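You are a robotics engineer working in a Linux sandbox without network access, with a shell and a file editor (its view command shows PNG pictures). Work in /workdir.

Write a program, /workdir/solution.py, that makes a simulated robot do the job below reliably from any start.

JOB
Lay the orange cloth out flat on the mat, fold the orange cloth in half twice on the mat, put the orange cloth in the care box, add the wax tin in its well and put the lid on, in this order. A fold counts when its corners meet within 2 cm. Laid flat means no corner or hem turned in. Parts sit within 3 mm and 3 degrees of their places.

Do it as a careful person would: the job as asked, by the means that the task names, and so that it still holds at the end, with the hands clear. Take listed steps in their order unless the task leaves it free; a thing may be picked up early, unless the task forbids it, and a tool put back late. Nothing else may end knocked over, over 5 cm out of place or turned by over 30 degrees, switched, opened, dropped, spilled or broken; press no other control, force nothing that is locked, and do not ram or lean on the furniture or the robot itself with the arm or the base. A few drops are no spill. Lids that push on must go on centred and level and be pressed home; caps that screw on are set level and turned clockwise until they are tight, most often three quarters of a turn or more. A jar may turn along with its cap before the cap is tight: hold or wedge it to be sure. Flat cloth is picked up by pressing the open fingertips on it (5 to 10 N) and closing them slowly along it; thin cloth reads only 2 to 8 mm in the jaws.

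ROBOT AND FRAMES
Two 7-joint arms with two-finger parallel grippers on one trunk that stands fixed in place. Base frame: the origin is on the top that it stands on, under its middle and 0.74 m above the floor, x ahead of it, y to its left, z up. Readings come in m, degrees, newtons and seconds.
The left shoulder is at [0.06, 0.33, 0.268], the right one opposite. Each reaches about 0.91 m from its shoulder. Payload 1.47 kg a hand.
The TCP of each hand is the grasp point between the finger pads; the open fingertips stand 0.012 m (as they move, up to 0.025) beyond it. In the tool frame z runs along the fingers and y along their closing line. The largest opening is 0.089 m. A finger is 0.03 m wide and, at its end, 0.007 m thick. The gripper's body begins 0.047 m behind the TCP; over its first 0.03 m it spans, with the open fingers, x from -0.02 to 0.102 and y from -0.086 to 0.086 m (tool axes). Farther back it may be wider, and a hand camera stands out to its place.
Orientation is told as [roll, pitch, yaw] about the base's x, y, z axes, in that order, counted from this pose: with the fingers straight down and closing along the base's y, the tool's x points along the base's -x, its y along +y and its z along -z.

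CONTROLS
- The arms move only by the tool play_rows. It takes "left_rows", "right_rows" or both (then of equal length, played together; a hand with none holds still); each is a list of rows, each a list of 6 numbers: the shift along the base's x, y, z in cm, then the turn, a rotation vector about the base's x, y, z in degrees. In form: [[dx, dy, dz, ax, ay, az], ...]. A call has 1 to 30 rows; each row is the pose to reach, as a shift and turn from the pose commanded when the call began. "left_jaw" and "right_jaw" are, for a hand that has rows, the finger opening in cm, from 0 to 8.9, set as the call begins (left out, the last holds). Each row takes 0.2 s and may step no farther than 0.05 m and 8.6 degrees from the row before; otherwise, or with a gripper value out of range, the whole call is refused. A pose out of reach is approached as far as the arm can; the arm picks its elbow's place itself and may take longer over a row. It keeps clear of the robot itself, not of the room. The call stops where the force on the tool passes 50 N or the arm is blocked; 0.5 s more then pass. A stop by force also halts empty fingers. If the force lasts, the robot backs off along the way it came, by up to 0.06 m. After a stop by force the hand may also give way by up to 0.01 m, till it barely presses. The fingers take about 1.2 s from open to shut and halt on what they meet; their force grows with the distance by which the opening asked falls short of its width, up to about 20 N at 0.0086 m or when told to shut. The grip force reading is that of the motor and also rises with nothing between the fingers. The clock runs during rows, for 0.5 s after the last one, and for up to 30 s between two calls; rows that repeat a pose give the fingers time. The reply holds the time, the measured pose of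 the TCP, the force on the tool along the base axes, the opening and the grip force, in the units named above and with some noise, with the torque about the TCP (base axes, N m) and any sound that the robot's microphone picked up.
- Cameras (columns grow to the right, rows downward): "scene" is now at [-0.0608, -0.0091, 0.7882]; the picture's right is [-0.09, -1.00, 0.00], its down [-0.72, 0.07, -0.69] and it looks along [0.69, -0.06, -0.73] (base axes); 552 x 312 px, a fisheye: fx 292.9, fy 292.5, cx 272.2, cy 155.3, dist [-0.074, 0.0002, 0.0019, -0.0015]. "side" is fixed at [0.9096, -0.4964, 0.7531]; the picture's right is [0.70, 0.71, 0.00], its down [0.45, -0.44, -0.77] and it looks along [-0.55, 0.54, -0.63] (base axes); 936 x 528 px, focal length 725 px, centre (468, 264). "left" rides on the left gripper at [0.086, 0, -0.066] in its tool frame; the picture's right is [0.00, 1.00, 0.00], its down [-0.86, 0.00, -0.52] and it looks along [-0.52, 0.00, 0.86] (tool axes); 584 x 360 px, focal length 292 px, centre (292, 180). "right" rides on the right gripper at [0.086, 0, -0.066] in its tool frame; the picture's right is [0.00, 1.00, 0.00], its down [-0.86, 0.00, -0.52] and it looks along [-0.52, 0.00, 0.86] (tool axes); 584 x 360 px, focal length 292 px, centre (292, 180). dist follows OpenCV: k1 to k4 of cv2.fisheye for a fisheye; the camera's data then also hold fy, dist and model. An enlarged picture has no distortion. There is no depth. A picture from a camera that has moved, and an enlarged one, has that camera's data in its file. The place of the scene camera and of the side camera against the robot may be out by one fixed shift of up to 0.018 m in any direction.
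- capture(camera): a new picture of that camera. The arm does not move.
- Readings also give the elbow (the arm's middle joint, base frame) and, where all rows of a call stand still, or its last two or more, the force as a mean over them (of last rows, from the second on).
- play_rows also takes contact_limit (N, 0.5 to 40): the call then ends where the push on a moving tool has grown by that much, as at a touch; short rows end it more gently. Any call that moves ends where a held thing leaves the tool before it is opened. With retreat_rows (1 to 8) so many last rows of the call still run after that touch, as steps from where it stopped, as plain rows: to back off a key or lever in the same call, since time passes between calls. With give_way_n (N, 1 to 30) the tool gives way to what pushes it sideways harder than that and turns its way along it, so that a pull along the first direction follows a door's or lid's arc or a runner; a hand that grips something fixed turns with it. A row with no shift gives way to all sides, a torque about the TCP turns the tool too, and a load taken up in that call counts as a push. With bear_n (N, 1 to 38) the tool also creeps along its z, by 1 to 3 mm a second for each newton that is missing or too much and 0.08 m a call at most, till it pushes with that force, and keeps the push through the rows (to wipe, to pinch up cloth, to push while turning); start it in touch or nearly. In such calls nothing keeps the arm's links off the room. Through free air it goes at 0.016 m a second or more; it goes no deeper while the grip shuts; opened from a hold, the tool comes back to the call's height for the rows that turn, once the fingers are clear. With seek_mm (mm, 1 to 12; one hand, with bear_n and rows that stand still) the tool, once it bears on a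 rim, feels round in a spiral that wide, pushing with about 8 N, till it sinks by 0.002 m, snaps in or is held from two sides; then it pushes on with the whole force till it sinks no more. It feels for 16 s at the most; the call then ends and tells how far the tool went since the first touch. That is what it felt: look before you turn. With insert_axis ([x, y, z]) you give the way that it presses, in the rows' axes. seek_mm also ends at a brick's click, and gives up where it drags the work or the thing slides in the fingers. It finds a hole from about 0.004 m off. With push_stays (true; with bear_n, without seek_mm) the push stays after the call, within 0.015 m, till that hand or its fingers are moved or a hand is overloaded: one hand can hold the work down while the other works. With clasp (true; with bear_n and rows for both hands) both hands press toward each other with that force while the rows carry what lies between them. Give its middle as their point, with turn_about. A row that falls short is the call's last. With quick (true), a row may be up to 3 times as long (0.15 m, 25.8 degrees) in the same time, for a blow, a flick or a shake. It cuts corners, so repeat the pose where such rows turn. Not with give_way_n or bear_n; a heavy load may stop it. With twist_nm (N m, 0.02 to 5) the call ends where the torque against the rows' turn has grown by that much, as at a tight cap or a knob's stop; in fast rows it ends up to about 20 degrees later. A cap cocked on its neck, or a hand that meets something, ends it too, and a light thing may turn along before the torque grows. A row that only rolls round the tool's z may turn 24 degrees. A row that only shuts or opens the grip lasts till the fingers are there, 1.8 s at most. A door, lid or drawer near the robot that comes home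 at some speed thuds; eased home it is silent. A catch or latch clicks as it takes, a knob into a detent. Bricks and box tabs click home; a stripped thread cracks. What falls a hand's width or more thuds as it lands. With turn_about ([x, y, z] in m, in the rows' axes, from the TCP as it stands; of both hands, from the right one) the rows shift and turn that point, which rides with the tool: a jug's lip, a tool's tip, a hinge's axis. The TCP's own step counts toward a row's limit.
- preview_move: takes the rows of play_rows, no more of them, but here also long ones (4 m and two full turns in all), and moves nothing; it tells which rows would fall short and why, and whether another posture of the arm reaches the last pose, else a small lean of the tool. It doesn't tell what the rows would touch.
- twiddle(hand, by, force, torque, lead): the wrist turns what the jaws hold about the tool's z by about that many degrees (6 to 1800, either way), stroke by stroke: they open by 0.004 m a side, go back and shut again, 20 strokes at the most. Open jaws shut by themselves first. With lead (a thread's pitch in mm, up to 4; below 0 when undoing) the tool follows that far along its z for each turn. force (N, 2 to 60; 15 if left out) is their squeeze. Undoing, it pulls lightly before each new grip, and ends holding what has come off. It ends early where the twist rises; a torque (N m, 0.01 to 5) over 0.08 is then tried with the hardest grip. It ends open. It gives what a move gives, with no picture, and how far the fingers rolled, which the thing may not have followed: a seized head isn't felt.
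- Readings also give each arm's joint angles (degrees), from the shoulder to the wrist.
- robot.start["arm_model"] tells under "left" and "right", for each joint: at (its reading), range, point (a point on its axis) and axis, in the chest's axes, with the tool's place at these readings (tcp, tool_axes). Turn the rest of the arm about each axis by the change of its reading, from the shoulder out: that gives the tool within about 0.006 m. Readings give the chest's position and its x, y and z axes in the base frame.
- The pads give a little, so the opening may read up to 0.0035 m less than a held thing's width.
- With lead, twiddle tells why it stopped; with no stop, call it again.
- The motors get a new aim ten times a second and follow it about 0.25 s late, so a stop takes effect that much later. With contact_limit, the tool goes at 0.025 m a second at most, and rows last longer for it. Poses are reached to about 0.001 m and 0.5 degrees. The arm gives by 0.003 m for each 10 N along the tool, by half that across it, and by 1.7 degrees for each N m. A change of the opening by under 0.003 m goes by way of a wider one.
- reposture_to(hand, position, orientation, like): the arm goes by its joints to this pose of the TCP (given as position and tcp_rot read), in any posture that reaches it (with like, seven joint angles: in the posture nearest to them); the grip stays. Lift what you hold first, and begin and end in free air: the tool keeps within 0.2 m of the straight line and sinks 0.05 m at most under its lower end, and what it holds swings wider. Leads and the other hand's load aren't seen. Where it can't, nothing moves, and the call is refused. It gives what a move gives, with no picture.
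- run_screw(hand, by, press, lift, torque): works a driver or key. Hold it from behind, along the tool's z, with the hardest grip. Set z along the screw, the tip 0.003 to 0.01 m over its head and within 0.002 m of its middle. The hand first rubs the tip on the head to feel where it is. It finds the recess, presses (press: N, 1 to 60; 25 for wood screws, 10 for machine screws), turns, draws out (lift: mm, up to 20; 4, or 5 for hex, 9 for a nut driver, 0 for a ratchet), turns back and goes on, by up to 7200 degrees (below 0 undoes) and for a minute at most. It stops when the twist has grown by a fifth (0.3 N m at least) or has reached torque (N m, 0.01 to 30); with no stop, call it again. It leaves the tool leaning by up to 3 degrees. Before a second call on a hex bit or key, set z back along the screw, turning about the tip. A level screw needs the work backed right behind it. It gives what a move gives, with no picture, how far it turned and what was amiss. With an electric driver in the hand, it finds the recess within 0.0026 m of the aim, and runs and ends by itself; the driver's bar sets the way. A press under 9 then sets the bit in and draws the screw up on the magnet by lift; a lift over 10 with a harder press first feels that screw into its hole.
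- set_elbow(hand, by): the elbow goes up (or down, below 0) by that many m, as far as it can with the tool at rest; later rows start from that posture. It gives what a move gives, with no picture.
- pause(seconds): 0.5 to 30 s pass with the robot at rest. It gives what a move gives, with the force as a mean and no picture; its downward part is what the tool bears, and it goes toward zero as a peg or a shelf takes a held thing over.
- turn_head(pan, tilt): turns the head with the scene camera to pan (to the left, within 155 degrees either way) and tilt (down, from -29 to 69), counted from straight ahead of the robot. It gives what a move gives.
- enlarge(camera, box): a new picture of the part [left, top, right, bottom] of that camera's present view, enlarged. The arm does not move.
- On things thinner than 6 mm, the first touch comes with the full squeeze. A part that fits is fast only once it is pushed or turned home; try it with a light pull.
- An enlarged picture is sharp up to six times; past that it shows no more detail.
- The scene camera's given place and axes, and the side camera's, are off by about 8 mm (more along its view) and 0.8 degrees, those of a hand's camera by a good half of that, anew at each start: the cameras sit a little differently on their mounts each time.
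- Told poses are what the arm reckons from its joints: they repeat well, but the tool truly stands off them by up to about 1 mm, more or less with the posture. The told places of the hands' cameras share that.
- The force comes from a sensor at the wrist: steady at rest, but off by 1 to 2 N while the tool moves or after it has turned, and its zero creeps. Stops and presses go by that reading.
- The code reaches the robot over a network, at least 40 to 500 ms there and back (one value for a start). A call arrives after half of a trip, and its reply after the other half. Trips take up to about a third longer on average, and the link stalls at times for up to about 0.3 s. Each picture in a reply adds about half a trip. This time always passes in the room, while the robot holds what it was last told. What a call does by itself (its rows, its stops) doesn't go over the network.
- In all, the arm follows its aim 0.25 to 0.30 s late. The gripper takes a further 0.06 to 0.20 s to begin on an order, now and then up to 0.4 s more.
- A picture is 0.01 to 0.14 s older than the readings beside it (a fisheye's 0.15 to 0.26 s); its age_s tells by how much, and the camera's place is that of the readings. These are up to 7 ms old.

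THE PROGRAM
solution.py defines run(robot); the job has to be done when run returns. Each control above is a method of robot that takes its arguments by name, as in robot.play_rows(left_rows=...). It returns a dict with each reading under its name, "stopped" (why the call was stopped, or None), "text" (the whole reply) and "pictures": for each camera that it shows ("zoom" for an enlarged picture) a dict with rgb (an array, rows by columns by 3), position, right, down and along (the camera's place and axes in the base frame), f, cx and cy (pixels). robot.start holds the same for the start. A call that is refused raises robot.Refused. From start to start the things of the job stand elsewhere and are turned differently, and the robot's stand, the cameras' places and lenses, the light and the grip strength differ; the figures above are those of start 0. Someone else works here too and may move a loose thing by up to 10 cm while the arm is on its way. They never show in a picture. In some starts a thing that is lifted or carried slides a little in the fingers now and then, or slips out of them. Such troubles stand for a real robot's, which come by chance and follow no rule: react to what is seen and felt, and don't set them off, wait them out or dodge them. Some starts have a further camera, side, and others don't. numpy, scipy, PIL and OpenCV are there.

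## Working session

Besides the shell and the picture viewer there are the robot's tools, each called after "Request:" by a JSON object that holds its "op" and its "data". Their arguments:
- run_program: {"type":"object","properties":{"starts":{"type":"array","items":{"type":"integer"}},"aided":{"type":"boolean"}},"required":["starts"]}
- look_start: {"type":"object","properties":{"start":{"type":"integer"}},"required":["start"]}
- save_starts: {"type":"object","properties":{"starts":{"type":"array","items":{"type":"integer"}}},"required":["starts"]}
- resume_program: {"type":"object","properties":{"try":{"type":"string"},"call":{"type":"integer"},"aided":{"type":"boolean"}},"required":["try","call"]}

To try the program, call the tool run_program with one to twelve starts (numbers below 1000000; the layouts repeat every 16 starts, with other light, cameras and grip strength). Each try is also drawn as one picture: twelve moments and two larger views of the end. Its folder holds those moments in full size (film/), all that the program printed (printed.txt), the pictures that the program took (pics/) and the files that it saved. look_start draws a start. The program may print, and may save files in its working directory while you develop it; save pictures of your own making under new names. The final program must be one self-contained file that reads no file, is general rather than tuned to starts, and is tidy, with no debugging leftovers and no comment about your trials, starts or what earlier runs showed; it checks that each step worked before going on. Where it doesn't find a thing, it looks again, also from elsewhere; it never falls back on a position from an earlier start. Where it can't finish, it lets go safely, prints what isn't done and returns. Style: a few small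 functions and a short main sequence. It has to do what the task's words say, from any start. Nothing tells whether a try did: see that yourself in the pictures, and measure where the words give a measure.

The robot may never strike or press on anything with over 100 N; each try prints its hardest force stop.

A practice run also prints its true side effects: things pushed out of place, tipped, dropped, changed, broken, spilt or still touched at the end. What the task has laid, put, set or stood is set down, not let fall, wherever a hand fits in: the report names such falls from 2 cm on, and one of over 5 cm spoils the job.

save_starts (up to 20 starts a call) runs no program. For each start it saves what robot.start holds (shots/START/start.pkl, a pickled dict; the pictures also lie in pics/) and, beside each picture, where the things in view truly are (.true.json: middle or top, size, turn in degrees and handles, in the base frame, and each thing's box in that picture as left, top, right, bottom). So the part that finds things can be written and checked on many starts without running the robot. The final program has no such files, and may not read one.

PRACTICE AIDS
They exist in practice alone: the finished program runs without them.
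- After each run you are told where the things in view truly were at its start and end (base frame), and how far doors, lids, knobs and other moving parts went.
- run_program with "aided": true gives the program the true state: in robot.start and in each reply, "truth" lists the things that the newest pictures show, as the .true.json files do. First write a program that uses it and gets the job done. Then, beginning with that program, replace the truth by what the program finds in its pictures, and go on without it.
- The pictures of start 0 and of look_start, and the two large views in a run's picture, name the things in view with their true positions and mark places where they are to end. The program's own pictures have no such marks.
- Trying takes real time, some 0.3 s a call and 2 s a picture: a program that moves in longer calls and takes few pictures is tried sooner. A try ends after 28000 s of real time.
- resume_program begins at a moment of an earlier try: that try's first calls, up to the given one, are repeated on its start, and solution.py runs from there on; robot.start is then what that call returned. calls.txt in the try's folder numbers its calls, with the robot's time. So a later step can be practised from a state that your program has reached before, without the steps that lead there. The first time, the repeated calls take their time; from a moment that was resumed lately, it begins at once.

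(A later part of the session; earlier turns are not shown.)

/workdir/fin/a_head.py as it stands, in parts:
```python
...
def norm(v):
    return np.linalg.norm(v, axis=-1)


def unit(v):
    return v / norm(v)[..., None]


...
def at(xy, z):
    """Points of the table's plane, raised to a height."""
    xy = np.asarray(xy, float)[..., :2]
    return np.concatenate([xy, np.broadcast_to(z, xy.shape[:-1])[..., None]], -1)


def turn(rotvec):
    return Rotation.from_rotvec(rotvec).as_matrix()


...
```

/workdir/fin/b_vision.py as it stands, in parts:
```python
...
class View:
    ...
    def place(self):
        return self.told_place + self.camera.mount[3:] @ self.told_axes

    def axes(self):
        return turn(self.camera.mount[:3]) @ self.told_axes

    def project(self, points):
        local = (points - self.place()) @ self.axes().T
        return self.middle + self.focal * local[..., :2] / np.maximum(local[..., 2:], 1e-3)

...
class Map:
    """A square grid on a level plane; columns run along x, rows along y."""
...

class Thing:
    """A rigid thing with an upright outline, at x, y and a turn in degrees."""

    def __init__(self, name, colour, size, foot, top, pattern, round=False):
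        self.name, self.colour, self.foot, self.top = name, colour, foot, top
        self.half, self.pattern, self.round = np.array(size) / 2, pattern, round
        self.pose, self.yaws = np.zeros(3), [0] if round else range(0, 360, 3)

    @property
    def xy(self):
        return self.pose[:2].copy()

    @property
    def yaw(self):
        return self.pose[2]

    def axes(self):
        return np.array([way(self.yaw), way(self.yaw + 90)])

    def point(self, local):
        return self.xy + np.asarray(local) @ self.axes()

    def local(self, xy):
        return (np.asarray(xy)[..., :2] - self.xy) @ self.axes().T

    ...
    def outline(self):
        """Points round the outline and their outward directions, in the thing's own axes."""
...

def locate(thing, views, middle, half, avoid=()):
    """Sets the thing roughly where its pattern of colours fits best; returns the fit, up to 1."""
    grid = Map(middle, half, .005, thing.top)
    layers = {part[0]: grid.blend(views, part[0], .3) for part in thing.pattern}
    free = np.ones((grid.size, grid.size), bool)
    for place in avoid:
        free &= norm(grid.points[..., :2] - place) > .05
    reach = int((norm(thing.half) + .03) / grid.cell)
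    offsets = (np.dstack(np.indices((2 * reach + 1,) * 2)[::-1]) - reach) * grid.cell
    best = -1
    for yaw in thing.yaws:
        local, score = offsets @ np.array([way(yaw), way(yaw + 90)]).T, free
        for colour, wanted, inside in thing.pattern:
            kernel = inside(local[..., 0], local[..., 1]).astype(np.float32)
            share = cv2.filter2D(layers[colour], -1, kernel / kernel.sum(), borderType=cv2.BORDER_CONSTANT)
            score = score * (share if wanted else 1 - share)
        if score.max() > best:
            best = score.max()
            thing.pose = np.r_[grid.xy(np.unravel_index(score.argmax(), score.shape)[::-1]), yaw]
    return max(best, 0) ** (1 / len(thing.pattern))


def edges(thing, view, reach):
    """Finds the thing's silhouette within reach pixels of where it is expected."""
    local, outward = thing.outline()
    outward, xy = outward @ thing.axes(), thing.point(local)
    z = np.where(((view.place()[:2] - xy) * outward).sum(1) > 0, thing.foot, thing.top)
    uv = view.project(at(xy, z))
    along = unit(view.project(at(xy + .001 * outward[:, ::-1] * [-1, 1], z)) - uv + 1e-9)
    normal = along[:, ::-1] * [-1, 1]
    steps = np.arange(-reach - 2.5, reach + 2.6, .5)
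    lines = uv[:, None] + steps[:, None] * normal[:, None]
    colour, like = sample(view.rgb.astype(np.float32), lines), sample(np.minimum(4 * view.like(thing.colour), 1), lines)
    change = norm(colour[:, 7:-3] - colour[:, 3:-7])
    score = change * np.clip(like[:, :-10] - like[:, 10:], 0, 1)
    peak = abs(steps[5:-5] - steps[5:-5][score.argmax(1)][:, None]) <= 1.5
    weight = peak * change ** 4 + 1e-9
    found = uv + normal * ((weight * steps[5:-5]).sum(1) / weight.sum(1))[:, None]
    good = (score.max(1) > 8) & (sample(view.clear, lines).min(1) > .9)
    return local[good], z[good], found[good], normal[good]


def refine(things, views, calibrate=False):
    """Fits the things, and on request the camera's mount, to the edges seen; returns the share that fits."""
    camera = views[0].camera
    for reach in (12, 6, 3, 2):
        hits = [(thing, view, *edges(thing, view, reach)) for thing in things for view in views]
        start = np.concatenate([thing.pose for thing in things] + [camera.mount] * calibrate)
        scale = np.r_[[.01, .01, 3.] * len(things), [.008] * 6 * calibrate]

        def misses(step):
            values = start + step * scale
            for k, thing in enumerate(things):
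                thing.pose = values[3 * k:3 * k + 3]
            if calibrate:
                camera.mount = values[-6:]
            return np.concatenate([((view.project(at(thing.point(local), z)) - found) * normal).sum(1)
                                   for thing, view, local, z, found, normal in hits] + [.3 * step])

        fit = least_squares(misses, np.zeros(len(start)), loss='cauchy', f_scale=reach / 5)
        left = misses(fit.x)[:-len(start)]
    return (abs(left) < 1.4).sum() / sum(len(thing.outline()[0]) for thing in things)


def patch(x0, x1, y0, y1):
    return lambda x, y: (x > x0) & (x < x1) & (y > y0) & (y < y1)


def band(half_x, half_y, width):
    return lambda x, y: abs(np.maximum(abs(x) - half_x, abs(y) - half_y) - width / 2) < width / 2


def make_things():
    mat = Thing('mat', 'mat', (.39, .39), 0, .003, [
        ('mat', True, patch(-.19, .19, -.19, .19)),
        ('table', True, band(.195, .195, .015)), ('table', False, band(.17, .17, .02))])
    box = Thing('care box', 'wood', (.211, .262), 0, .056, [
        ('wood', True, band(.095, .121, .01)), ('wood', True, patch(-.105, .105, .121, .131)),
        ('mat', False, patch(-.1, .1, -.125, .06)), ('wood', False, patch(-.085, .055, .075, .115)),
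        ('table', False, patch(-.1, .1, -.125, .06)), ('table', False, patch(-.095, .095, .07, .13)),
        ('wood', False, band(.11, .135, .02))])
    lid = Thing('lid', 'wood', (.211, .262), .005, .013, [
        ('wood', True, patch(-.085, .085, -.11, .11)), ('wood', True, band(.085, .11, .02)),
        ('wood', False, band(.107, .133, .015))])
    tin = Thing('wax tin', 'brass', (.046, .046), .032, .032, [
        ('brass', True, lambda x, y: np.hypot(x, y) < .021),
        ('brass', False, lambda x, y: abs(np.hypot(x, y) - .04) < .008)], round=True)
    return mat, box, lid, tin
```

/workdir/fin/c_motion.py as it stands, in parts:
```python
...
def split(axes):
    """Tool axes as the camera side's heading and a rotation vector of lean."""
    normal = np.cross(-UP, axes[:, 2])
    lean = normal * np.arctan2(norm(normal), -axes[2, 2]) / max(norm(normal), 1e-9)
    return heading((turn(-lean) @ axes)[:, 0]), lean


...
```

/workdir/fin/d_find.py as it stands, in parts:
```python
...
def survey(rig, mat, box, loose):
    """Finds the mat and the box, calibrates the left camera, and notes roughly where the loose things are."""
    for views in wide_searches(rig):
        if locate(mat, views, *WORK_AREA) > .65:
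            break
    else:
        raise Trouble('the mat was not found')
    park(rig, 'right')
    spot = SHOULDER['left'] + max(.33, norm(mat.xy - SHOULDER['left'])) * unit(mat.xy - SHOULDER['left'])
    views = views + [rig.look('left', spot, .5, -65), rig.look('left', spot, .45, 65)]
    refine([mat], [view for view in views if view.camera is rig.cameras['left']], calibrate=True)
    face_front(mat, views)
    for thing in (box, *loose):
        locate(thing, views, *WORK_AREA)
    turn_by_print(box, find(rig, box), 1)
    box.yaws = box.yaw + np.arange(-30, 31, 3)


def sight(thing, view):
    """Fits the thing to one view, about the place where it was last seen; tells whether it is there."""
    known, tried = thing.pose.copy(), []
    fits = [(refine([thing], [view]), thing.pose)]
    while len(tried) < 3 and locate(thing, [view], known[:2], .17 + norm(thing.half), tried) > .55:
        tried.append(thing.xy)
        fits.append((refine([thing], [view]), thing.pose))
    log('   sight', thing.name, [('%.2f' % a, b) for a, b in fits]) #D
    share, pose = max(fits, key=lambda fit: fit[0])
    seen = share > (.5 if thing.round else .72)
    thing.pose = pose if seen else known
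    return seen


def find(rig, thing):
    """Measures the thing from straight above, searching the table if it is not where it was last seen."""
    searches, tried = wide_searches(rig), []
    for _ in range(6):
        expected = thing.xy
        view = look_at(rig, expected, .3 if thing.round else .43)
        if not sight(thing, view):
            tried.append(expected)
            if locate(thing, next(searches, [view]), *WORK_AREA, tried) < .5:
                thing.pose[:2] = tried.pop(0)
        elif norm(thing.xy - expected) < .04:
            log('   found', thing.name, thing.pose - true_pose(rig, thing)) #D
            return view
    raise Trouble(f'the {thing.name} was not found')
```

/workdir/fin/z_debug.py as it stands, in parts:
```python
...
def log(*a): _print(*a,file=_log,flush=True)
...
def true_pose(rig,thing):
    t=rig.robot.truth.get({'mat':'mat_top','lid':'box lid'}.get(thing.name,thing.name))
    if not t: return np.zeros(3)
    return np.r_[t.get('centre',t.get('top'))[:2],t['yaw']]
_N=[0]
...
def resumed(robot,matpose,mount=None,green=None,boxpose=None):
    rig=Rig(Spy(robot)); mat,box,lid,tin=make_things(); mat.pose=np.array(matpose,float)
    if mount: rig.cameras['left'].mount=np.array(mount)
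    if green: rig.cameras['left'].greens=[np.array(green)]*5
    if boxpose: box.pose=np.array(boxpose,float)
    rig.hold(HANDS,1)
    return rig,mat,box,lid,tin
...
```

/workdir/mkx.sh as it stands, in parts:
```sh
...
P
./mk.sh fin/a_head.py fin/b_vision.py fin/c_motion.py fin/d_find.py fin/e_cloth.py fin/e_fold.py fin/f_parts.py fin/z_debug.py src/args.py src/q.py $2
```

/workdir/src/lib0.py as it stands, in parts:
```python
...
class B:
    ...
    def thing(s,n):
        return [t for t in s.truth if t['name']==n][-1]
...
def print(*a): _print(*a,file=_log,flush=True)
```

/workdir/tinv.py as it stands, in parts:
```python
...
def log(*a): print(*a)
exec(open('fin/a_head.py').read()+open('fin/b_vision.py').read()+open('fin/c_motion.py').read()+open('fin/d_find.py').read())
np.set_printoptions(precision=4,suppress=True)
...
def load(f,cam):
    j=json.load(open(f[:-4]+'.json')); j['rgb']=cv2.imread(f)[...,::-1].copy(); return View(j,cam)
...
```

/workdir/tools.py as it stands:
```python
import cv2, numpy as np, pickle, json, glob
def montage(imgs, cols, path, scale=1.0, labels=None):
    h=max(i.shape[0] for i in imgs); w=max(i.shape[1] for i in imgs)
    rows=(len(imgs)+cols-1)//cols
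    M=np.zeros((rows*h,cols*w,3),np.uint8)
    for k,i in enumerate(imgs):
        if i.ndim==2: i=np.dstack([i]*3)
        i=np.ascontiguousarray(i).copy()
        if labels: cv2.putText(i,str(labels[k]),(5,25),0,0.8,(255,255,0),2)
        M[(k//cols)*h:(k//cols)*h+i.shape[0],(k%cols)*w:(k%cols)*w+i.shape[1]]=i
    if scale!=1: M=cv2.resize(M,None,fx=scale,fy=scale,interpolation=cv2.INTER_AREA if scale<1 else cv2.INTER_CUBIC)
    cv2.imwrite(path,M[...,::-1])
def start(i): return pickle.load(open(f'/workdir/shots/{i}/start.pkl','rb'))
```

```bash
cd /workdir; for s in 36 37 44 47 41; do echo == $s; sed -n '/DONE put_tin/,$p' runs/060_start$s/log.txt | grep -vE "sight care|^  File|^    (raise|try|return|flat|\^)|^$" | sed -E "s/'size': \[[^]]*\], //; s/np.float64//g; s/array//g" | cut -c1-200 | head -26; done
```

```text
== 36
DONE put_tin 893.1
   found care box [-0.0009 -0.0011  0.0288]
   sight lid [('1.00', ([-0.0125,  0.5443, 15.7341])), ('1.00', ([-0.0125,  0.5443, 15.7351])), ('0.45', ([-0.002 ,  0.507 , 15.7136])), ('0.40', ([-0.0273,  0.597 , 15.7324]))]
   found lid [-0.0005 -0.0007 -0.2659]
   print lid [np.float32(20.643198), np.float32(13.515034)]
   lid plan ((93.68890035203827), ([-0.0871, -0.0056,  0.    ])) ((167.9836053794568), ([-0.0182, -0.0854,  0.    ])) [-0.0005 -0.0007 -0.2659] [-0.0009 -0.0011  0.0288]
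   took [-0.0124  0.5447  0.019 ] F[0.0, -0.1, 0.5] o=0.0295 t 913.4 # 409
      true {'centre': [-0.012, 0.545, 0.02], 'yaw': 16.0, 'tilt': 0, 'foot_top_z': [0.0, 0.039]} 
   carried [0.3277 0.5039 0.092 ] F[-0.4, 0.4, -3.2] o=0.0295 t 917.8 # 411
      true {'centre': [0.325, 0.505, 0.093], 'yaw': 80.0, 'tilt': 1, 'foot_top_z': [0.072, 0.114]} 
   STOP #414 921.1 stopped in row 5 (left hand): the force on the tool changed by as much as was asked; the commanded pose now lies on the row's line
   lid down 0.0060 [0.3284 0.5044 0.075 ] F[0.0, -0.2, -2.2] o=0.0295 t 921.1 # 414
      true {'centre': [0.326, 0.505, 0.076], 'yaw': 80.0, 'tilt': 0, 'foot_top_z': [0.056, 0.095]} in box [-0.     0.003] yaw -10.0
   rub 0 0.0058 [-2.6 -1.5  6.8]
   rub 0.002 0.0058 [-2.  -1.6  6.3]
   rub 0.0035 0.0052 [-0.8 -0.3  3.7]
   rub 0.006 0.0047 [ 0.9 -1.5  3.6]
      true {'centre': [0.326, 0.505, 0.076], 'yaw': 82.0, 'tilt': 0, 'foot_top_z': [0.056, 0.095]} in box [-0.     0.003] yaw -8.0
   STOP #436 958.4 stopped in row 5 (left hand): the force on the tool changed by as much as was asked; the commanded pose now lies on the row's line
   rub 0 0.0051 [-3.2 -2.5  9.6]
   rub 0.002 0.0054 [ 1.1 -1.9  6.6]
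   rub 0.0035 0.0053 [ 0.1 -0.5  7.3]
   rub 0.006 0.0054 [ 0.9 -0.5  7.4]
   took [0.3276 0.5041 0.0695] F[-0.9, -0.5, 0.2] o=0.0288 t 989.3 # 450
      true {'centre': [0.345, 0.5, 0.075], 'yaw': 79.0, 'tilt': 0, 'foot_top_z': [0.056, 0.095]} 
   carried [0.264  0.1251 0.0556] F[0.2, -0.2, -2.5] o=0.0288 t 994.1 # 452
== 37
DONE put_tin 1265.2
   found care box [-0.0019 -0.0004  0.1965]
   sight lid [('1.00', ([ 0.4918,  0.5687, 18.8928])), ('1.00', ([ 0.4918,  0.5687, 18.8929])), ('0.40', ([ 0.4755,  0.6164, 18.8705])), ('0.40', ([ 0.5093,  0.5176, 18.9412]))]
   found lid [ -0.0012  -0.0013 179.8928]
   print lid [np.float32(8.82067), np.float32(14.727825)]
   lid plan ((88.93038040751311), ([ 0., -0.,  0.])) ((-64.7659031364559), ([ 0., -0.,  0.])) [-0.0012 -0.0013 -0.1072] [-0.0019 -0.0004  0.1965]
   took [0.4919 0.5684 0.0183] F[0.3, 0.5, 0.1] o=0.0295 t 1285.0 # 614
      true {'centre': [0.493, 0.57, 0.02], 'yaw': -161.0, 'tilt': 0, 'foot_top_z': [0.0, 0.039]} 
   carried [0.6597 0.2656 0.0918] F[-0.1, 0.2, -2.8] o=0.0295 t 1291.2 # 616
      true {'centre': [0.66, 0.266, 0.09], 'yaw': 52.0, 'tilt': 0, 'foot_top_z': [0.07, 0.11]} 
   STOP #619 1294.4 stopped in row 5 (left hand): the force on the tool changed by as much as was asked; the commanded pose now lies on the row's line
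   lid down 0.0080 [0.6593 0.2654 0.077 ] F[-0.4, 0.4, -1.7] o=0.0295 t 1294.4 # 619
      true {'centre': [0.659, 0.266, 0.076], 'yaw': 52.0, 'tilt': 0, 'foot_top_z': [0.056, 0.095]} in box [-0.0014  0.0014] yaw 7.0
   rub 0 0.0079 [-2.4 -0.4  5.5]
   rub 0.002 0.0078 [0.  0.9 3.6]
   rub 0.0035 0.0072 [-0.3 -0.6  3.5]
   rub 0.006 0.0067 [-0.8  0.6  3.6]
      true {'centre': [0.659, 0.267, 0.076], 'yaw': 52.0, 'tilt': 0, 'foot_top_z': [0.056, 0.095]} in box [-0.0007  0.0021] yaw 7.0
   STOP #639 1326.4 stopped in row 5 (left hand): the force on the tool changed by as much as was asked; the commanded pose now lies on the row's line
   rub 0 0.0043 [-2.7 -0.8  6.2]
   rub 0.002 0.0043 [-0.1  0.   5.9]
   rub 0.0035 0.0043 [ 0.5 -1.1  6. ]
   rub 0.006 0.0032 [ 0.2 -0.6  5.5]
   took [0.6599 0.2662 0.07  ] F[3.0, 1.8, 0.7] o=0.0292 t 1352.4 # 652
      true {'centre': [0.667, 0.251, 0.073], 'yaw': 44.0, 'tilt': 1, 'foot_top_z': [0.05, 0.096]} 
   carried [0.3606 0.0184 0.0518] F[-0.1, 0.1, -2.8] o=0.0292 t 1358.3 # 654
== 44
DONE put_tin 610.7
   found care box [-0.0001  0.0027  0.1879]
   sight lid [('1.00', ([ -0.0095,   0.5631, 157.9624])), ('1.00', ([ -0.0095,   0.5631, 157.9619])), ('0.40', ([  0.0098,   0.6106, 157.958 ])), ('0.39', ([ -0.0364,   0.4965, 157.9866]))]
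   found lid [-0.0025  0.0021 -0.0376]
   print lid [np.float32(15.282985), np.float32(8.814963)]
   lid plan ((106.59399695790408), ([-0.0836, -0.0249,  0.    ])) ((38.81949615396017), ([-0.0547,  0.068 ,  0.    ])) [-0.0025  0.0021 -0.0376] [-0.0001  0.0027  0.1879]
   took [-0.0094  0.5631  0.0191] F[-0.1, -0.2, 0.5] o=0.0297 t 629.8 # 334
      true {'centre': [-0.009, 0.561, 0.02], 'yaw': 158.0, 'tilt': 0, 'foot_top_z': [0.0, 0.039]} 
   carried [0.3294 0.4578 0.0918] F[-0.1, -0.2, -2.6] o=0.0285 t 634.1 # 336
      true {'centre': [0.328, 0.456, 0.08], 'yaw': 85.0, 'tilt': 1, 'foot_top_z': [0.058, 0.103]} 
   STOP #339 636.1 stopped in row 2 (left hand): the force on the tool changed by as much as was asked; the commanded pose now lies on the row's line
   lid down 0.0182 [0.3285 0.4576 0.0871] F[-0.2, 0.2, -2.5] o=0.0285 t 636.1 # 339
      true {'centre': [0.327, 0.457, 0.076], 'yaw': 86.0, 'tilt': 0, 'foot_top_z': [0.056, 0.095]} in box [0.002 0.002] yaw -4.0
   rub 0 0.0182 [-2.9 -1.8  6.5]
   rub 0.002 0.0182 [-2.3 -0.9  5. ]
   rub 0.0035 0.0188 [0.9 0.7 3.1]
   rub 0.006 0.0188 [1.  0.  3.3]
      true {'centre': [0.328, 0.457, 0.076], 'yaw': 85.0, 'tilt': 0, 'foot_top_z': [0.056, 0.095]} in box [0.003 0.001] yaw -5.0
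   STOP #361 665.7 stopped in row 5 (left hand): the force on the tool changed by as much as was asked; the commanded pose now lies on the row's line
   rub 0 0.0056 [-4.3 -2.2 10. ]
   rub 0.002 0.0059 [-0.6 -1.4  6.8]
   rub 0.0035 0.0059 [ 1.3 -3.9  7.4]
   rub 0.006 0.0042 [ 1.2 -1.   5.2]
   took [0.3298 0.4571 0.0695] F[1.7, -2.3, 1.4] o=0.0297 t 690.0 # 374
      true {'centre': [0.336, 0.461, 0.073], 'yaw': 91.0, 'tilt': 1, 'foot_top_z': [0.05, 0.095]} 
   carried [0.2631 0.0787 0.0524] F[0.0, 0.0, -2.9] o=0.0297 t 695.5 # 376
== 47
DONE put_tin 1020.1
   found care box [0.0016 0.0008 0.0249]
   sight lid [('0.97', ([-0.0027,  0.5218, 92.8148])), ('0.97', ([-0.0027,  0.5218, 92.8139])), ('0.40', ([ 0.0469,  0.5243, 92.8028])), ('0.36', ([-0.067 ,  0.5187, 92.798 ]))]
   found lid [  0.0013   0.0008 179.8148]
   print lid [np.float32(6.4678264), np.float32(10.404188)]
   lid plan ((123.10266676015296), ([-0.1462, -0.0953,  0.    ])) ((-59.687270540694904), ([ 0.1507,  0.0881, -0.    ])) [ 0.0013  0.0008 -0.1852] [0.0016 0.0008 0.0249]
   took [-0.0033  0.5222  0.019 ] F[-0.1, -0.5, 0.4] o=0.0295 t 1038.4 # 480
      true {'centre': [-0.003, 0.522, 0.02], 'yaw': -87.0, 'tilt': 0, 'foot_top_z': [0.0, 0.039]} 
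   carried [0.3305 0.5056 0.0915] F[-0.7, -0.1, -2.9] o=0.0295 t 1046.5 # 483
      true {'centre': [0.335, 0.499, 0.091], 'yaw': 126.0, 'tilt': 5, 'foot_top_z': [0.056, 0.126]} 
   STOP #486 1049.1 stopped in row 3 (left hand): the force on the tool changed by as much as was asked; the commanded pose now lies on the row's line
   lid down 0.0132 [0.3306 0.506  0.0821] F[-0.3, 0.2, -3.0] o=0.0295 t 1049.1 # 486
      true {'centre': [0.335, 0.499, 0.082], 'yaw': 126.0, 'tilt': 2, 'foot_top_z': [0.059, 0.105]} in box [-0.006 -0.006] yaw 36.0
   rub 0 0.0065 [ 1.3 -1.2  2.7]
   rub 0.002 0.0063 [-1.1 -0.8  3.7]
   rub 0.0035 0.0062 [-1.4 -0.6  3.9]
   rub 0.006 0.0057 [-0.5  0.2  2.6]
      true {'centre': [0.334, 0.5, 0.076], 'yaw': 126.0, 'tilt': 0, 'foot_top_z': [0.056, 0.095]} in box [-0.005 -0.005] yaw 36.0
   STOP #511 1086.8 stopped in row 5 (left hand): the force on the tool changed by as much as was asked; the commanded pose now lies on the row's line
   rub 0 0.0055 [-0.9 -0.3  6.2]
   rub 0.002 0.0053 [ 1.6 -1.7  3.8]
   rub 0.0035 0.0052 [ 1.7 -2.8  6.6]
   rub 0.006 0.0053 [-0.3 -1.4  5.7]
   took [0.3313 0.5063 0.0713] F[1.0, 1.6, 4.8] o=0.0292 t 1113.4 # 524
      true {'centre': [0.341, 0.491, 0.075], 'yaw': 126.0, 'tilt': 0, 'foot_top_z': [0.056, 0.095]} 
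   carried [0.265  0.1262 0.0529] F[0.5, -0.3, -2.9] o=0.0292 t 1118.7 # 526
== 41
DONE put_tin 556.5
   found care box [ 0.0008  0.0001 -0.1401]
   sight lid [('1.00', ([ 0.0097,  0.589 , 49.2605])), ('1.00', ([ 0.0097,  0.589 , 49.2602])), ('0.40', ([-0.0313,  0.6243, 49.2742])), ('0.36', ([ 0.0673,  0.5394, 49.312 ]))]
   found lid [0.0007 0.     0.2605]
   print lid [np.float32(13.863305), np.float32(8.457211)]
   lid plan ((40.99239311360294), ([ 0., -0.,  0.])) ((81.59180776400798), ([ 0., -0.,  0.])) [0.0007 0.     0.2605] [ 0.0008  0.0001 -0.1401]
   took [0.0092 0.589  0.0191] F[-0.2, 0.3, 0.1] o=0.0296 t 577.1 # 295
      true {'centre': [0.009, 0.589, 0.02], 'yaw': 49.0, 'tilt': 0, 'foot_top_z': [0.0, 0.039]} 
   STOP #297 580.3 stopped in row 12 (left hand): the held thing left the tool; the commanded pose is now the measured one
   carried [0.2221 0.5402 0.0916] F[-0.7, -0.2, 0.0] o=0.0000 t 580.3 # 297
      true {'centre': [0.09, 0.592, 0.052], 'yaw': 60.0, 'tilt': 13, 'foot_top_z': [-0.003, 0.107]} 
TROUBLE put_lid 580.3 the lid did not stay in the hand
   found care box [ 0.0009 -0.     -0.1009]
   sight lid [('0.00', ([-0.0025,  0.5995, 48.0616])), ('0.39', ([ 0.1013,  0.6064, 62.7224])), ('0.34', ([  0.1503,   0.5823, 147.1019])), ('0.20', ([ 0.0457,  0.6197, 57.0578]))]
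   sight lid [('0.38', ([ 0.1047,  0.5786, 55.9744])), ('0.50', ([ 0.0982,  0.6031, 61.7093])), ('0.30', ([  0.1274,   0.5584, 151.6666])), ('0.19', ([ 0.045 ,  0.6192, 55.7367]))]
   sight lid [('0.26', ([ 0.1273,  0.5629, 55.5768])), ('0.50', ([ 0.0971,  0.6034, 61.8005])), ('0.35', ([  0.1199,   0.562 , 151.4945])), ('0.19', ([ 0.045 ,  0.6193, 55.5041]))]
   sight lid [('0.20', ([ 0.0421,  0.6207, 55.4941])), ('0.50', ([ 0.0982,  0.6006, 61.0784])), ('0.36', ([  0.148 ,   0.5789, 145.772 ])), ('0.20', ([ 0.0535,  0.6252, 61.2769]))]
   sight lid [('0.09', ([  0.1298,   0.6214, 105.5558])), ('0.46', ([ 0.0961,  0.5984, 60.7385])), ('0.35', ([  0.1201,   0.5556, 150.4948])), ('0.23', ([ 0.0524,  0.6229, 60.6598]))]
   sight lid [('0.09', ([ 0.0898,  0.5442, 18.6571])), ('0.50', ([ 0.0986,  0.6037, 61.8384])), ('0.34', ([  0.1272,   0.5594, 151.8361])), ('0.20', ([ 0.0525,  0.6282, 61.9443]))]
TROUBLE put_lid 664.8 the lid was not found
   found care box [ 0.0008 -0.0004 -0.0927]
   sight lid [('0.25', ([  0.1589,   0.5397, 151.3988])), ('0.49', ([ 0.0979,  0.602 , 61.4596])), ('0.29', ([ 0.074 ,  0.5556, 59.2667])), ('0.35', ([  0.1111,   0.5658, 151.2739]))]
   sight lid [('0.41', ([ 0.1056,  0.5777, 55.968 ])), ('0.50', ([ 0.0984,  0.6021, 61.6788])), ('0.34', ([  0.1256,   0.5585, 151.6107])), ('0.20', ([ 0.0539,  0.6261, 61.6961]))]
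   sight lid [('0.19', ([ 0.0444,  0.6196, 55.7259])), ('0.50', ([ 0.0986,  0.6021, 61.3355])), ('0.38', ([  0.1469,   0.5808, 146.0305])), ('0.19', ([ 0.0451,  0.6192, 55.7187]))]
   sight lid [('0.28', ([ 0.1262,  0.5636, 55.6999])), ('0.50', ([ 0.097 ,  0.6035, 61.8426])), ('0.36', ([  0.1198,   0.5621, 151.575 ])), ('0.19', ([ 0.045 ,  0.6192, 55.5572]))]
   sight lid [('0.21', ([ 0.1152,  0.6349, 61.6163])), ('0.47', ([ 0.0953,  0.5977, 60.3599])), ('0.34', ([  0.1233,   0.5524, 150.1474])), ('0.21', ([ 0.0483,  0.6247, 60.24  ]))]
```

```bash
cd /workdir; sed -n '/lid did not go on/,$p' runs/060_start47/log.txt | sed -E "s/array//g" | cut -c1-200 | head -6; python3 - <<'P'
import glob,json,cv2,numpy as np
from tools import montage
ims=[]
for s,n in (('47',512),('41',298)):
    fs=sorted(glob.glob('runs/060_start%s/pics/*_left.png'%s),key=lambda f:int(f.split('/')[-1].split('_')[0]))
    print(len(fs),fs[-3:])
    for f in fs[-9:-5]:
        im=cv2.imread(f)[...,::-1].copy(); cv2.putText(im,f.split('/')[-1],(5,20),0,.6,(255,255,0),2); ims.append(im)
montage(ims,3,'tmp/m.png')
P
```

```text
TROUBLE put_lid 1125.6 the lid did not go on
   sight care box [('1.00', ([ 0.3302,  0.5059, 90.0267])), ('0.57', ([ 0.3922,  0.506 , 90.0769])), ('1.00', ([ 0.3302,  0.5059, 90.0265])), ('0.19', ([ 0.3984,  0.5104, 94.4828]))]
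   found care box [0.0012 0.0009 0.0267]
   sight lid [('0.06', ([ 0.2709,  0.1295, 86.5336])), ('0.53', ([ 0.2562,  0.1163, 48.4895])), ('0.28', ([ 0.2931,  0.0835, 48.3936])), ('0.20', ([ 0.212 ,  0.1523, 48.5568]))]
   sight lid [('0.46', ([  0.2184,   0.116 , 138.4889])), ('0.51', ([ 0.2563,  0.1163, 48.4803])), ('0.20', ([ 0.2122,  0.1522, 48.4957])), ('0.25', ([ 0.292 ,  0.082 , 48.7658]))]
   sight lid [('0.23', ([ 0.2917,  0.0818, 48.7214])), ('0.50', ([ 0.2542,  0.1148, 48.5533])), ('0.23', ([ 0.2918,  0.0817, 48.7271])), ('0.20', ([ 0.212 ,  0.152 , 48.4749]))]
201 ['runs/060_start47/pics/992_left.png', 'runs/060_start47/pics/995_left.png', 'runs/060_start47/pics/997_left.png']
175 ['runs/060_start41/pics/764_left.png', 'runs/060_start41/pics/767_left.png', 'runs/060_start41/pics/770_left.png']
```

View /workdir/tmp/m.png

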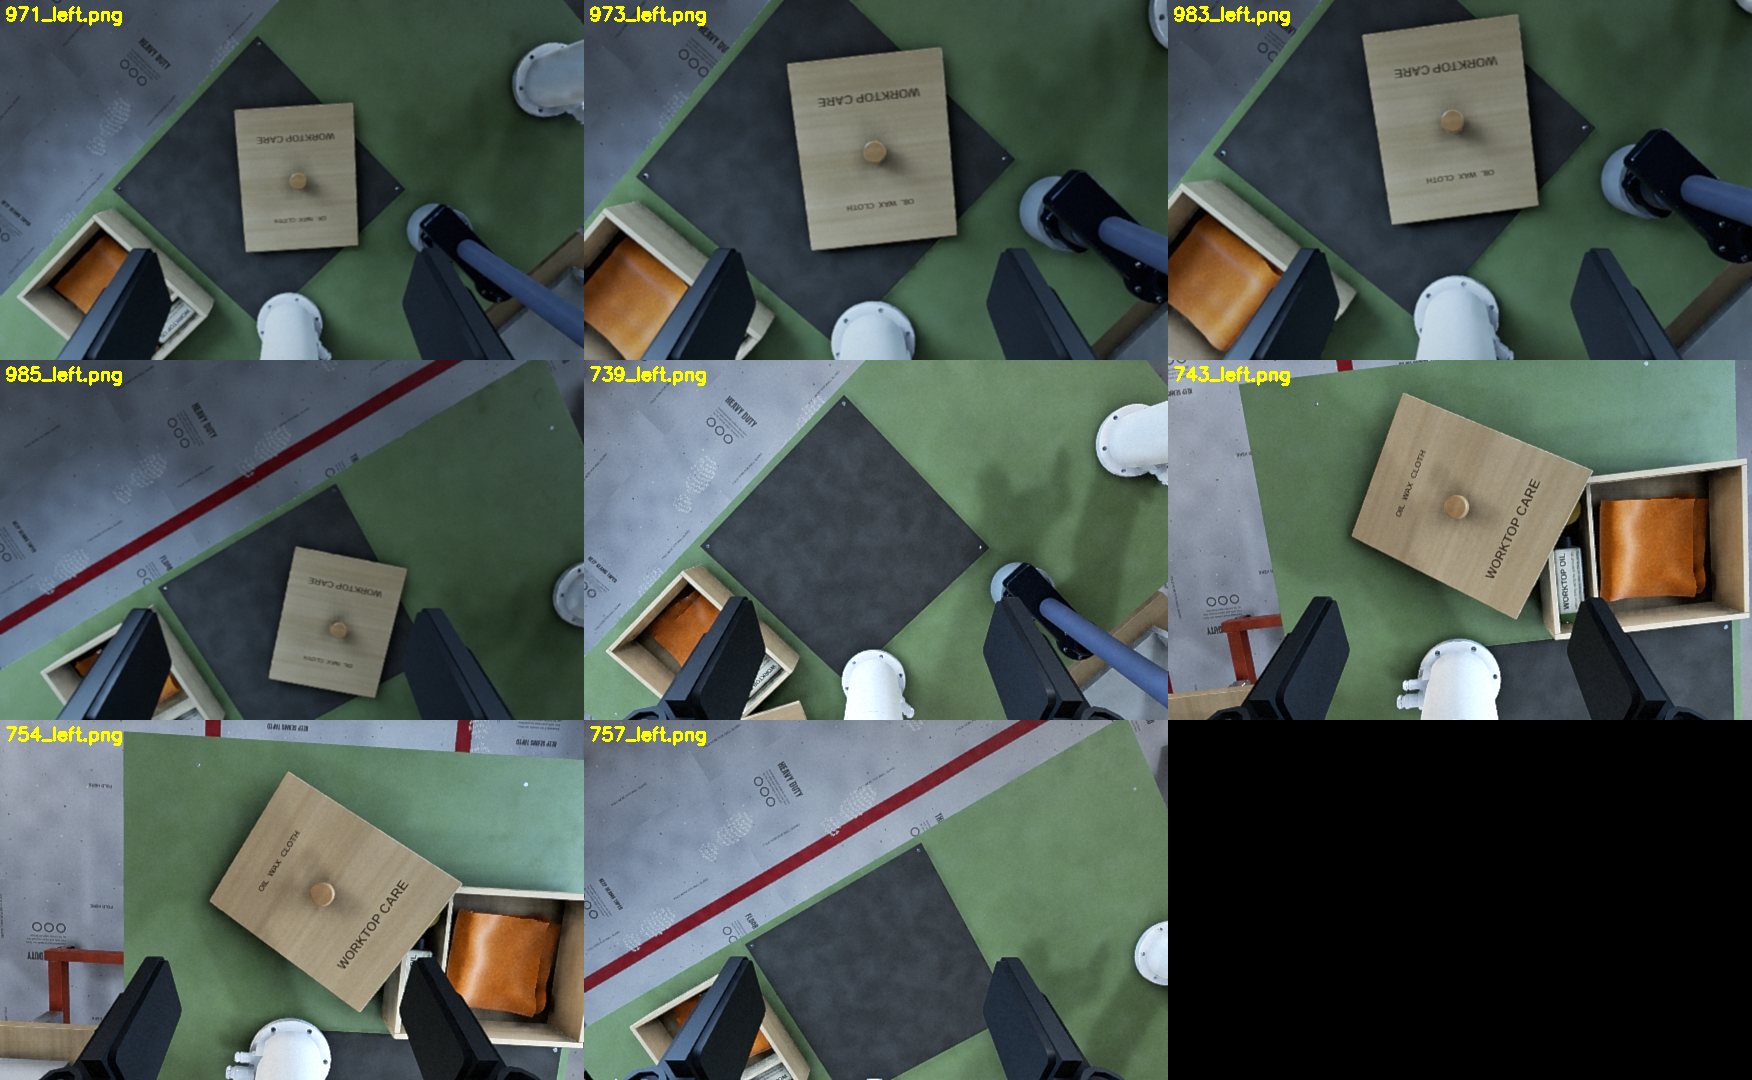

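```bash
cd /workdir; cp -r fin fin_060; python3 - <<'P'
s=open('fin/b_vision.py').read()
a=s.index('class Thing:'); b=s.index('    @property\n    def xy')
s=s[:a]+'''class Thing:
    """A rigid thing with an upright outline. Its pose is x, y, a turn in degrees, a rise and a tilt."""

    def __init__(self, name, colour, size, foot, top, pattern, round=False, rises=()):
        self.name, self.colour, self.foot, self.top = name, colour, foot, top
        self.half, self.pattern, self.round, self.rises = np.array(size) / 2, pattern, round, rises
        self.pose, self.yaws = np.zeros(6), [0] if round else range(0, 360, 3)

'''+s[b:]
s=s.replace('''    def local(self, xy):
''','''    def tilt(self):
        return turn(at(self.pose[4:], 0))

    def solid(self, local, z):
        """Points of the thing in space, from their place in its own axes and their height over its foot."""
        return at(self.xy, self.pose[3]) + at(np.asarray(local) @ self.axes(), z) @ self.tilt().T

    def local(self, xy):
''')
s=s.replace('def locate(thing, views, middle, half, avoid=()):','def locate(thing, views, middle, half, avoid=(), rise=0):')
s=s.replace("grid = Map(middle, half, .005, thing.top)","grid = Map(middle, half, .005, thing.top + rise)")
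s=s.replace("score.shape)[::-1]), yaw]","score.shape)[::-1]), yaw, rise, 0, 0]")
s=s.replace('''    outward, xy = outward @ thing.axes(), thing.point(local)
    z = np.where(((view.place()[:2] - xy) * outward).sum(1) > 0, thing.foot, thing.top)
    uv = view.project(at(xy, z))
    along = unit(view.project(at(xy + .001 * outward[:, ::-1] * [-1, 1], z)) - uv + 1e-9)
''','''    z = np.where(((thing.local(view.place()) - local) * outward).sum(1) > 0, thing.foot, thing.top)
    uv = view.project(thing.solid(local, z))
    along = unit(view.project(thing.solid(local + .001 * outward[:, ::-1] * [-1, 1], z)) - uv + 1e-9)
''')
a=s.index('def refine('); b=s.index('def patch(')
s=s[:a]+'''def refine(thing, views, calibrate=False):
    """Fits the thing, and on request the camera's mount, to the edges seen; returns the share that fits."""
    camera = views[0].camera
    scale = np.r_[.01, .01, 3., np.array([.01, .05, .05]) * bool(thing.rises), [.008 * calibrate] * 6]
    for reach in (12, 6, 3, 2):
        hits, start = [(view, *edges(thing, view, reach)) for view in views], np.r_[thing.pose, camera.mount]

        def misses(step):
            thing.pose, camera.mount = np.split(start + step * scale, 2)
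            return np.concatenate([((view.project(thing.solid(local, z)) - found) * normal).sum(1)
                                   for view, local, z, found, normal in hits] + [.3 * step])

        left = misses(least_squares(misses, np.zeros(12), loss='cauchy', f_scale=reach / 5).x)[:-12]
    return (abs(left) < 1.4).sum() / len(thing.outline()[0])


'''+s[b:]
s=s.replace("('wood', False, band(.107, .133, .015))])","('wood', False, band(.107, .133, .015))], rises=(.03, .055))")
open('fin/b_vision.py','w').write(s)

s=open('fin/d_find.py').read()
s=s.replace("refine([mat], [view","refine(mat, [view")
a=s.index('def sight('); b=s.index('def find(')
s=s[:a]+'''def sight(thing, view):
    """Fits the thing to one view, about the place where it was last seen; tells whether it is there."""
    known = thing.pose.copy()
    fits = [(refine(thing, [view]), thing.pose)]
    for rise in (0, *thing.rises):
        tried = []
        while (len(tried) < 3 and max(share for share, _ in fits) < .9
               and locate(thing, [view], known[:2], .17 + norm(thing.half), tried, rise) > .55):
            tried.append(thing.xy)
            fits.append((refine(thing, [view]), thing.pose))
    log('   sight', thing.name, [('%.2f' % a, b) for a, b in fits]) #D
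    share, pose = max(fits, key=lambda fit: fit[0])
    seen = share > (.5 if thing.round else .72)
    thing.pose = pose if seen else known
    return seen


'''+s[b:]
s=s.replace("thing.pose - true_pose(rig, thing)) #D","thing.pose - true_pose(rig, thing)) #D")
open('fin/d_find.py','w').write(s)
s=open('fin/z_debug.py').read()
s=s.replace("if not t: return np.zeros(3)","if not t: return np.zeros(6)").replace("[:2],t['yaw']]","[:2],t['yaw'],0,0,0]")
s=s.replace("mat.pose=np.array(matpose,float)","mat.pose[:3]=matpose[:3]").replace("box.pose=np.array(boxpose,float)","box.pose[:3]=boxpose[:3]; box.yaws=box.yaw+np.arange(-30,31,3)")
open('fin/z_debug.py','w').write(s)
P
cat > tlid.py <<'P'
from tinv import *
import time
def pics(d): return sorted(glob.glob(d+'/pics/*_left.png'),key=lambda f:int(f.split('/')[-1].split('_')[0]))
for s,xy,sel in (('47',(.253,.115),slice(-9,-5)),('41',(.09,.592),slice(-8,-6)),('37',(.359,.001),slice(-9,-6))):
    d='runs/060_start'+s; cam,lists=camera(d)
    for f in pics(d)[sel]:
        lid=make_things()[2]; lid.pose[:3]=xy[0]+.03,xy[1]-.04,10; t=time.time(); ok=sight(lid,load(f,cam)); print(s,f[-14:],ok,lid.pose,time.time()-t)
for s in '32 35 36 38 39 42 44'.split():
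    d='runs/060_start'+s; cam,lists=camera(d)
    fs=[f for f in pics(d) for j in [json.load(open(f[:-4]+'.json'))] if abs(j['position'][2]-.43)<.005 and norm(np.array(j['position'][:2])-lists[4][:2])<.1]
    lid=make_things()[2]; lid.pose[:3]=lists[4]; ok=sight(lid,load(fs[0],cam)); print(s,ok,lid.pose,re.findall(r'sight lid \[\(.*?\)',open(d+'/log.txt').read())[0])
P
python3 tlid.py | grep -v "   sight"
```

```text
47 s/971_left.png True [ 0.2547  0.1161 48.559   0.0064 -0.0003 -0.0026] 0.6177875995635986
47 s/973_left.png True [ 0.2544  0.1165 48.5442  0.0049  0.0033 -0.0007] 0.6058118343353271
47 s/983_left.png True [ 0.2542  0.1165 48.5612  0.0049  0.0044  0.0038] 0.6723508834838867
47 s/985_left.png True [ 0.2549  0.1161 48.6408  0.0058 -0.0028 -0.0038] 5.777020215988159
41 s/743_left.png True [ 0.0953  0.5922 59.1445  0.0333 -0.0007 -0.2161] 0.8247926235198975
41 s/754_left.png True [ 0.0955  0.5924 59.1258  0.0332 -0.0006 -0.2165] 5.234399318695068
37 /1060_left.png True [ 0.3577  0.0009  4.5522  0.006   0.004  -0.0027] 0.8087081909179688
37 /1063_left.png True [0.3574 0.001  4.4988 0.0049 0.0003 0.0018] 0.7351193428039551
37 /1074_left.png False [ 0.389 -0.039 10.     0.     0.     0.   ] 2.9491920471191406
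32 True [  0.3944   0.4841 121.6603   0.0009   0.0019  -0.0006] sight lid [('1.00', array([  0.3944,   0.4842, 121.6791])
35 True [ 0.3982  0.4757 72.659   0.0006  0.0018  0.0028] sight lid [('1.00', array([ 0.3981,  0.4758, 72.6449])
36 True [-0.0124  0.5442 15.7385 -0.0007  0.0035  0.0058] sight lid [('1.00', array([-0.0125,  0.5443, 15.7341])
38 True [ 0.4411  0.5096 56.4511 -0.0001  0.0049 -0.0043] sight lid [('1.00', array([ 0.4412,  0.5097, 56.4619])
39 True [  0.4739   0.5274 154.3781   0.0004  -0.0009  -0.0011] sight lid [('1.00', array([  0.474 ,   0.5274, 154.3748])
42 True [ 0.0092  0.5783 40.952   0.0003  0.0016  0.0028] sight lid [('1.00', array([ 0.0091,  0.5784, 40.9528])
44 True [ -0.0095   0.5629 157.9504   0.0005   0.0047  -0.0041] sight lid [('1.00', array([ -0.0095,   0.5631, 157.9624])
```

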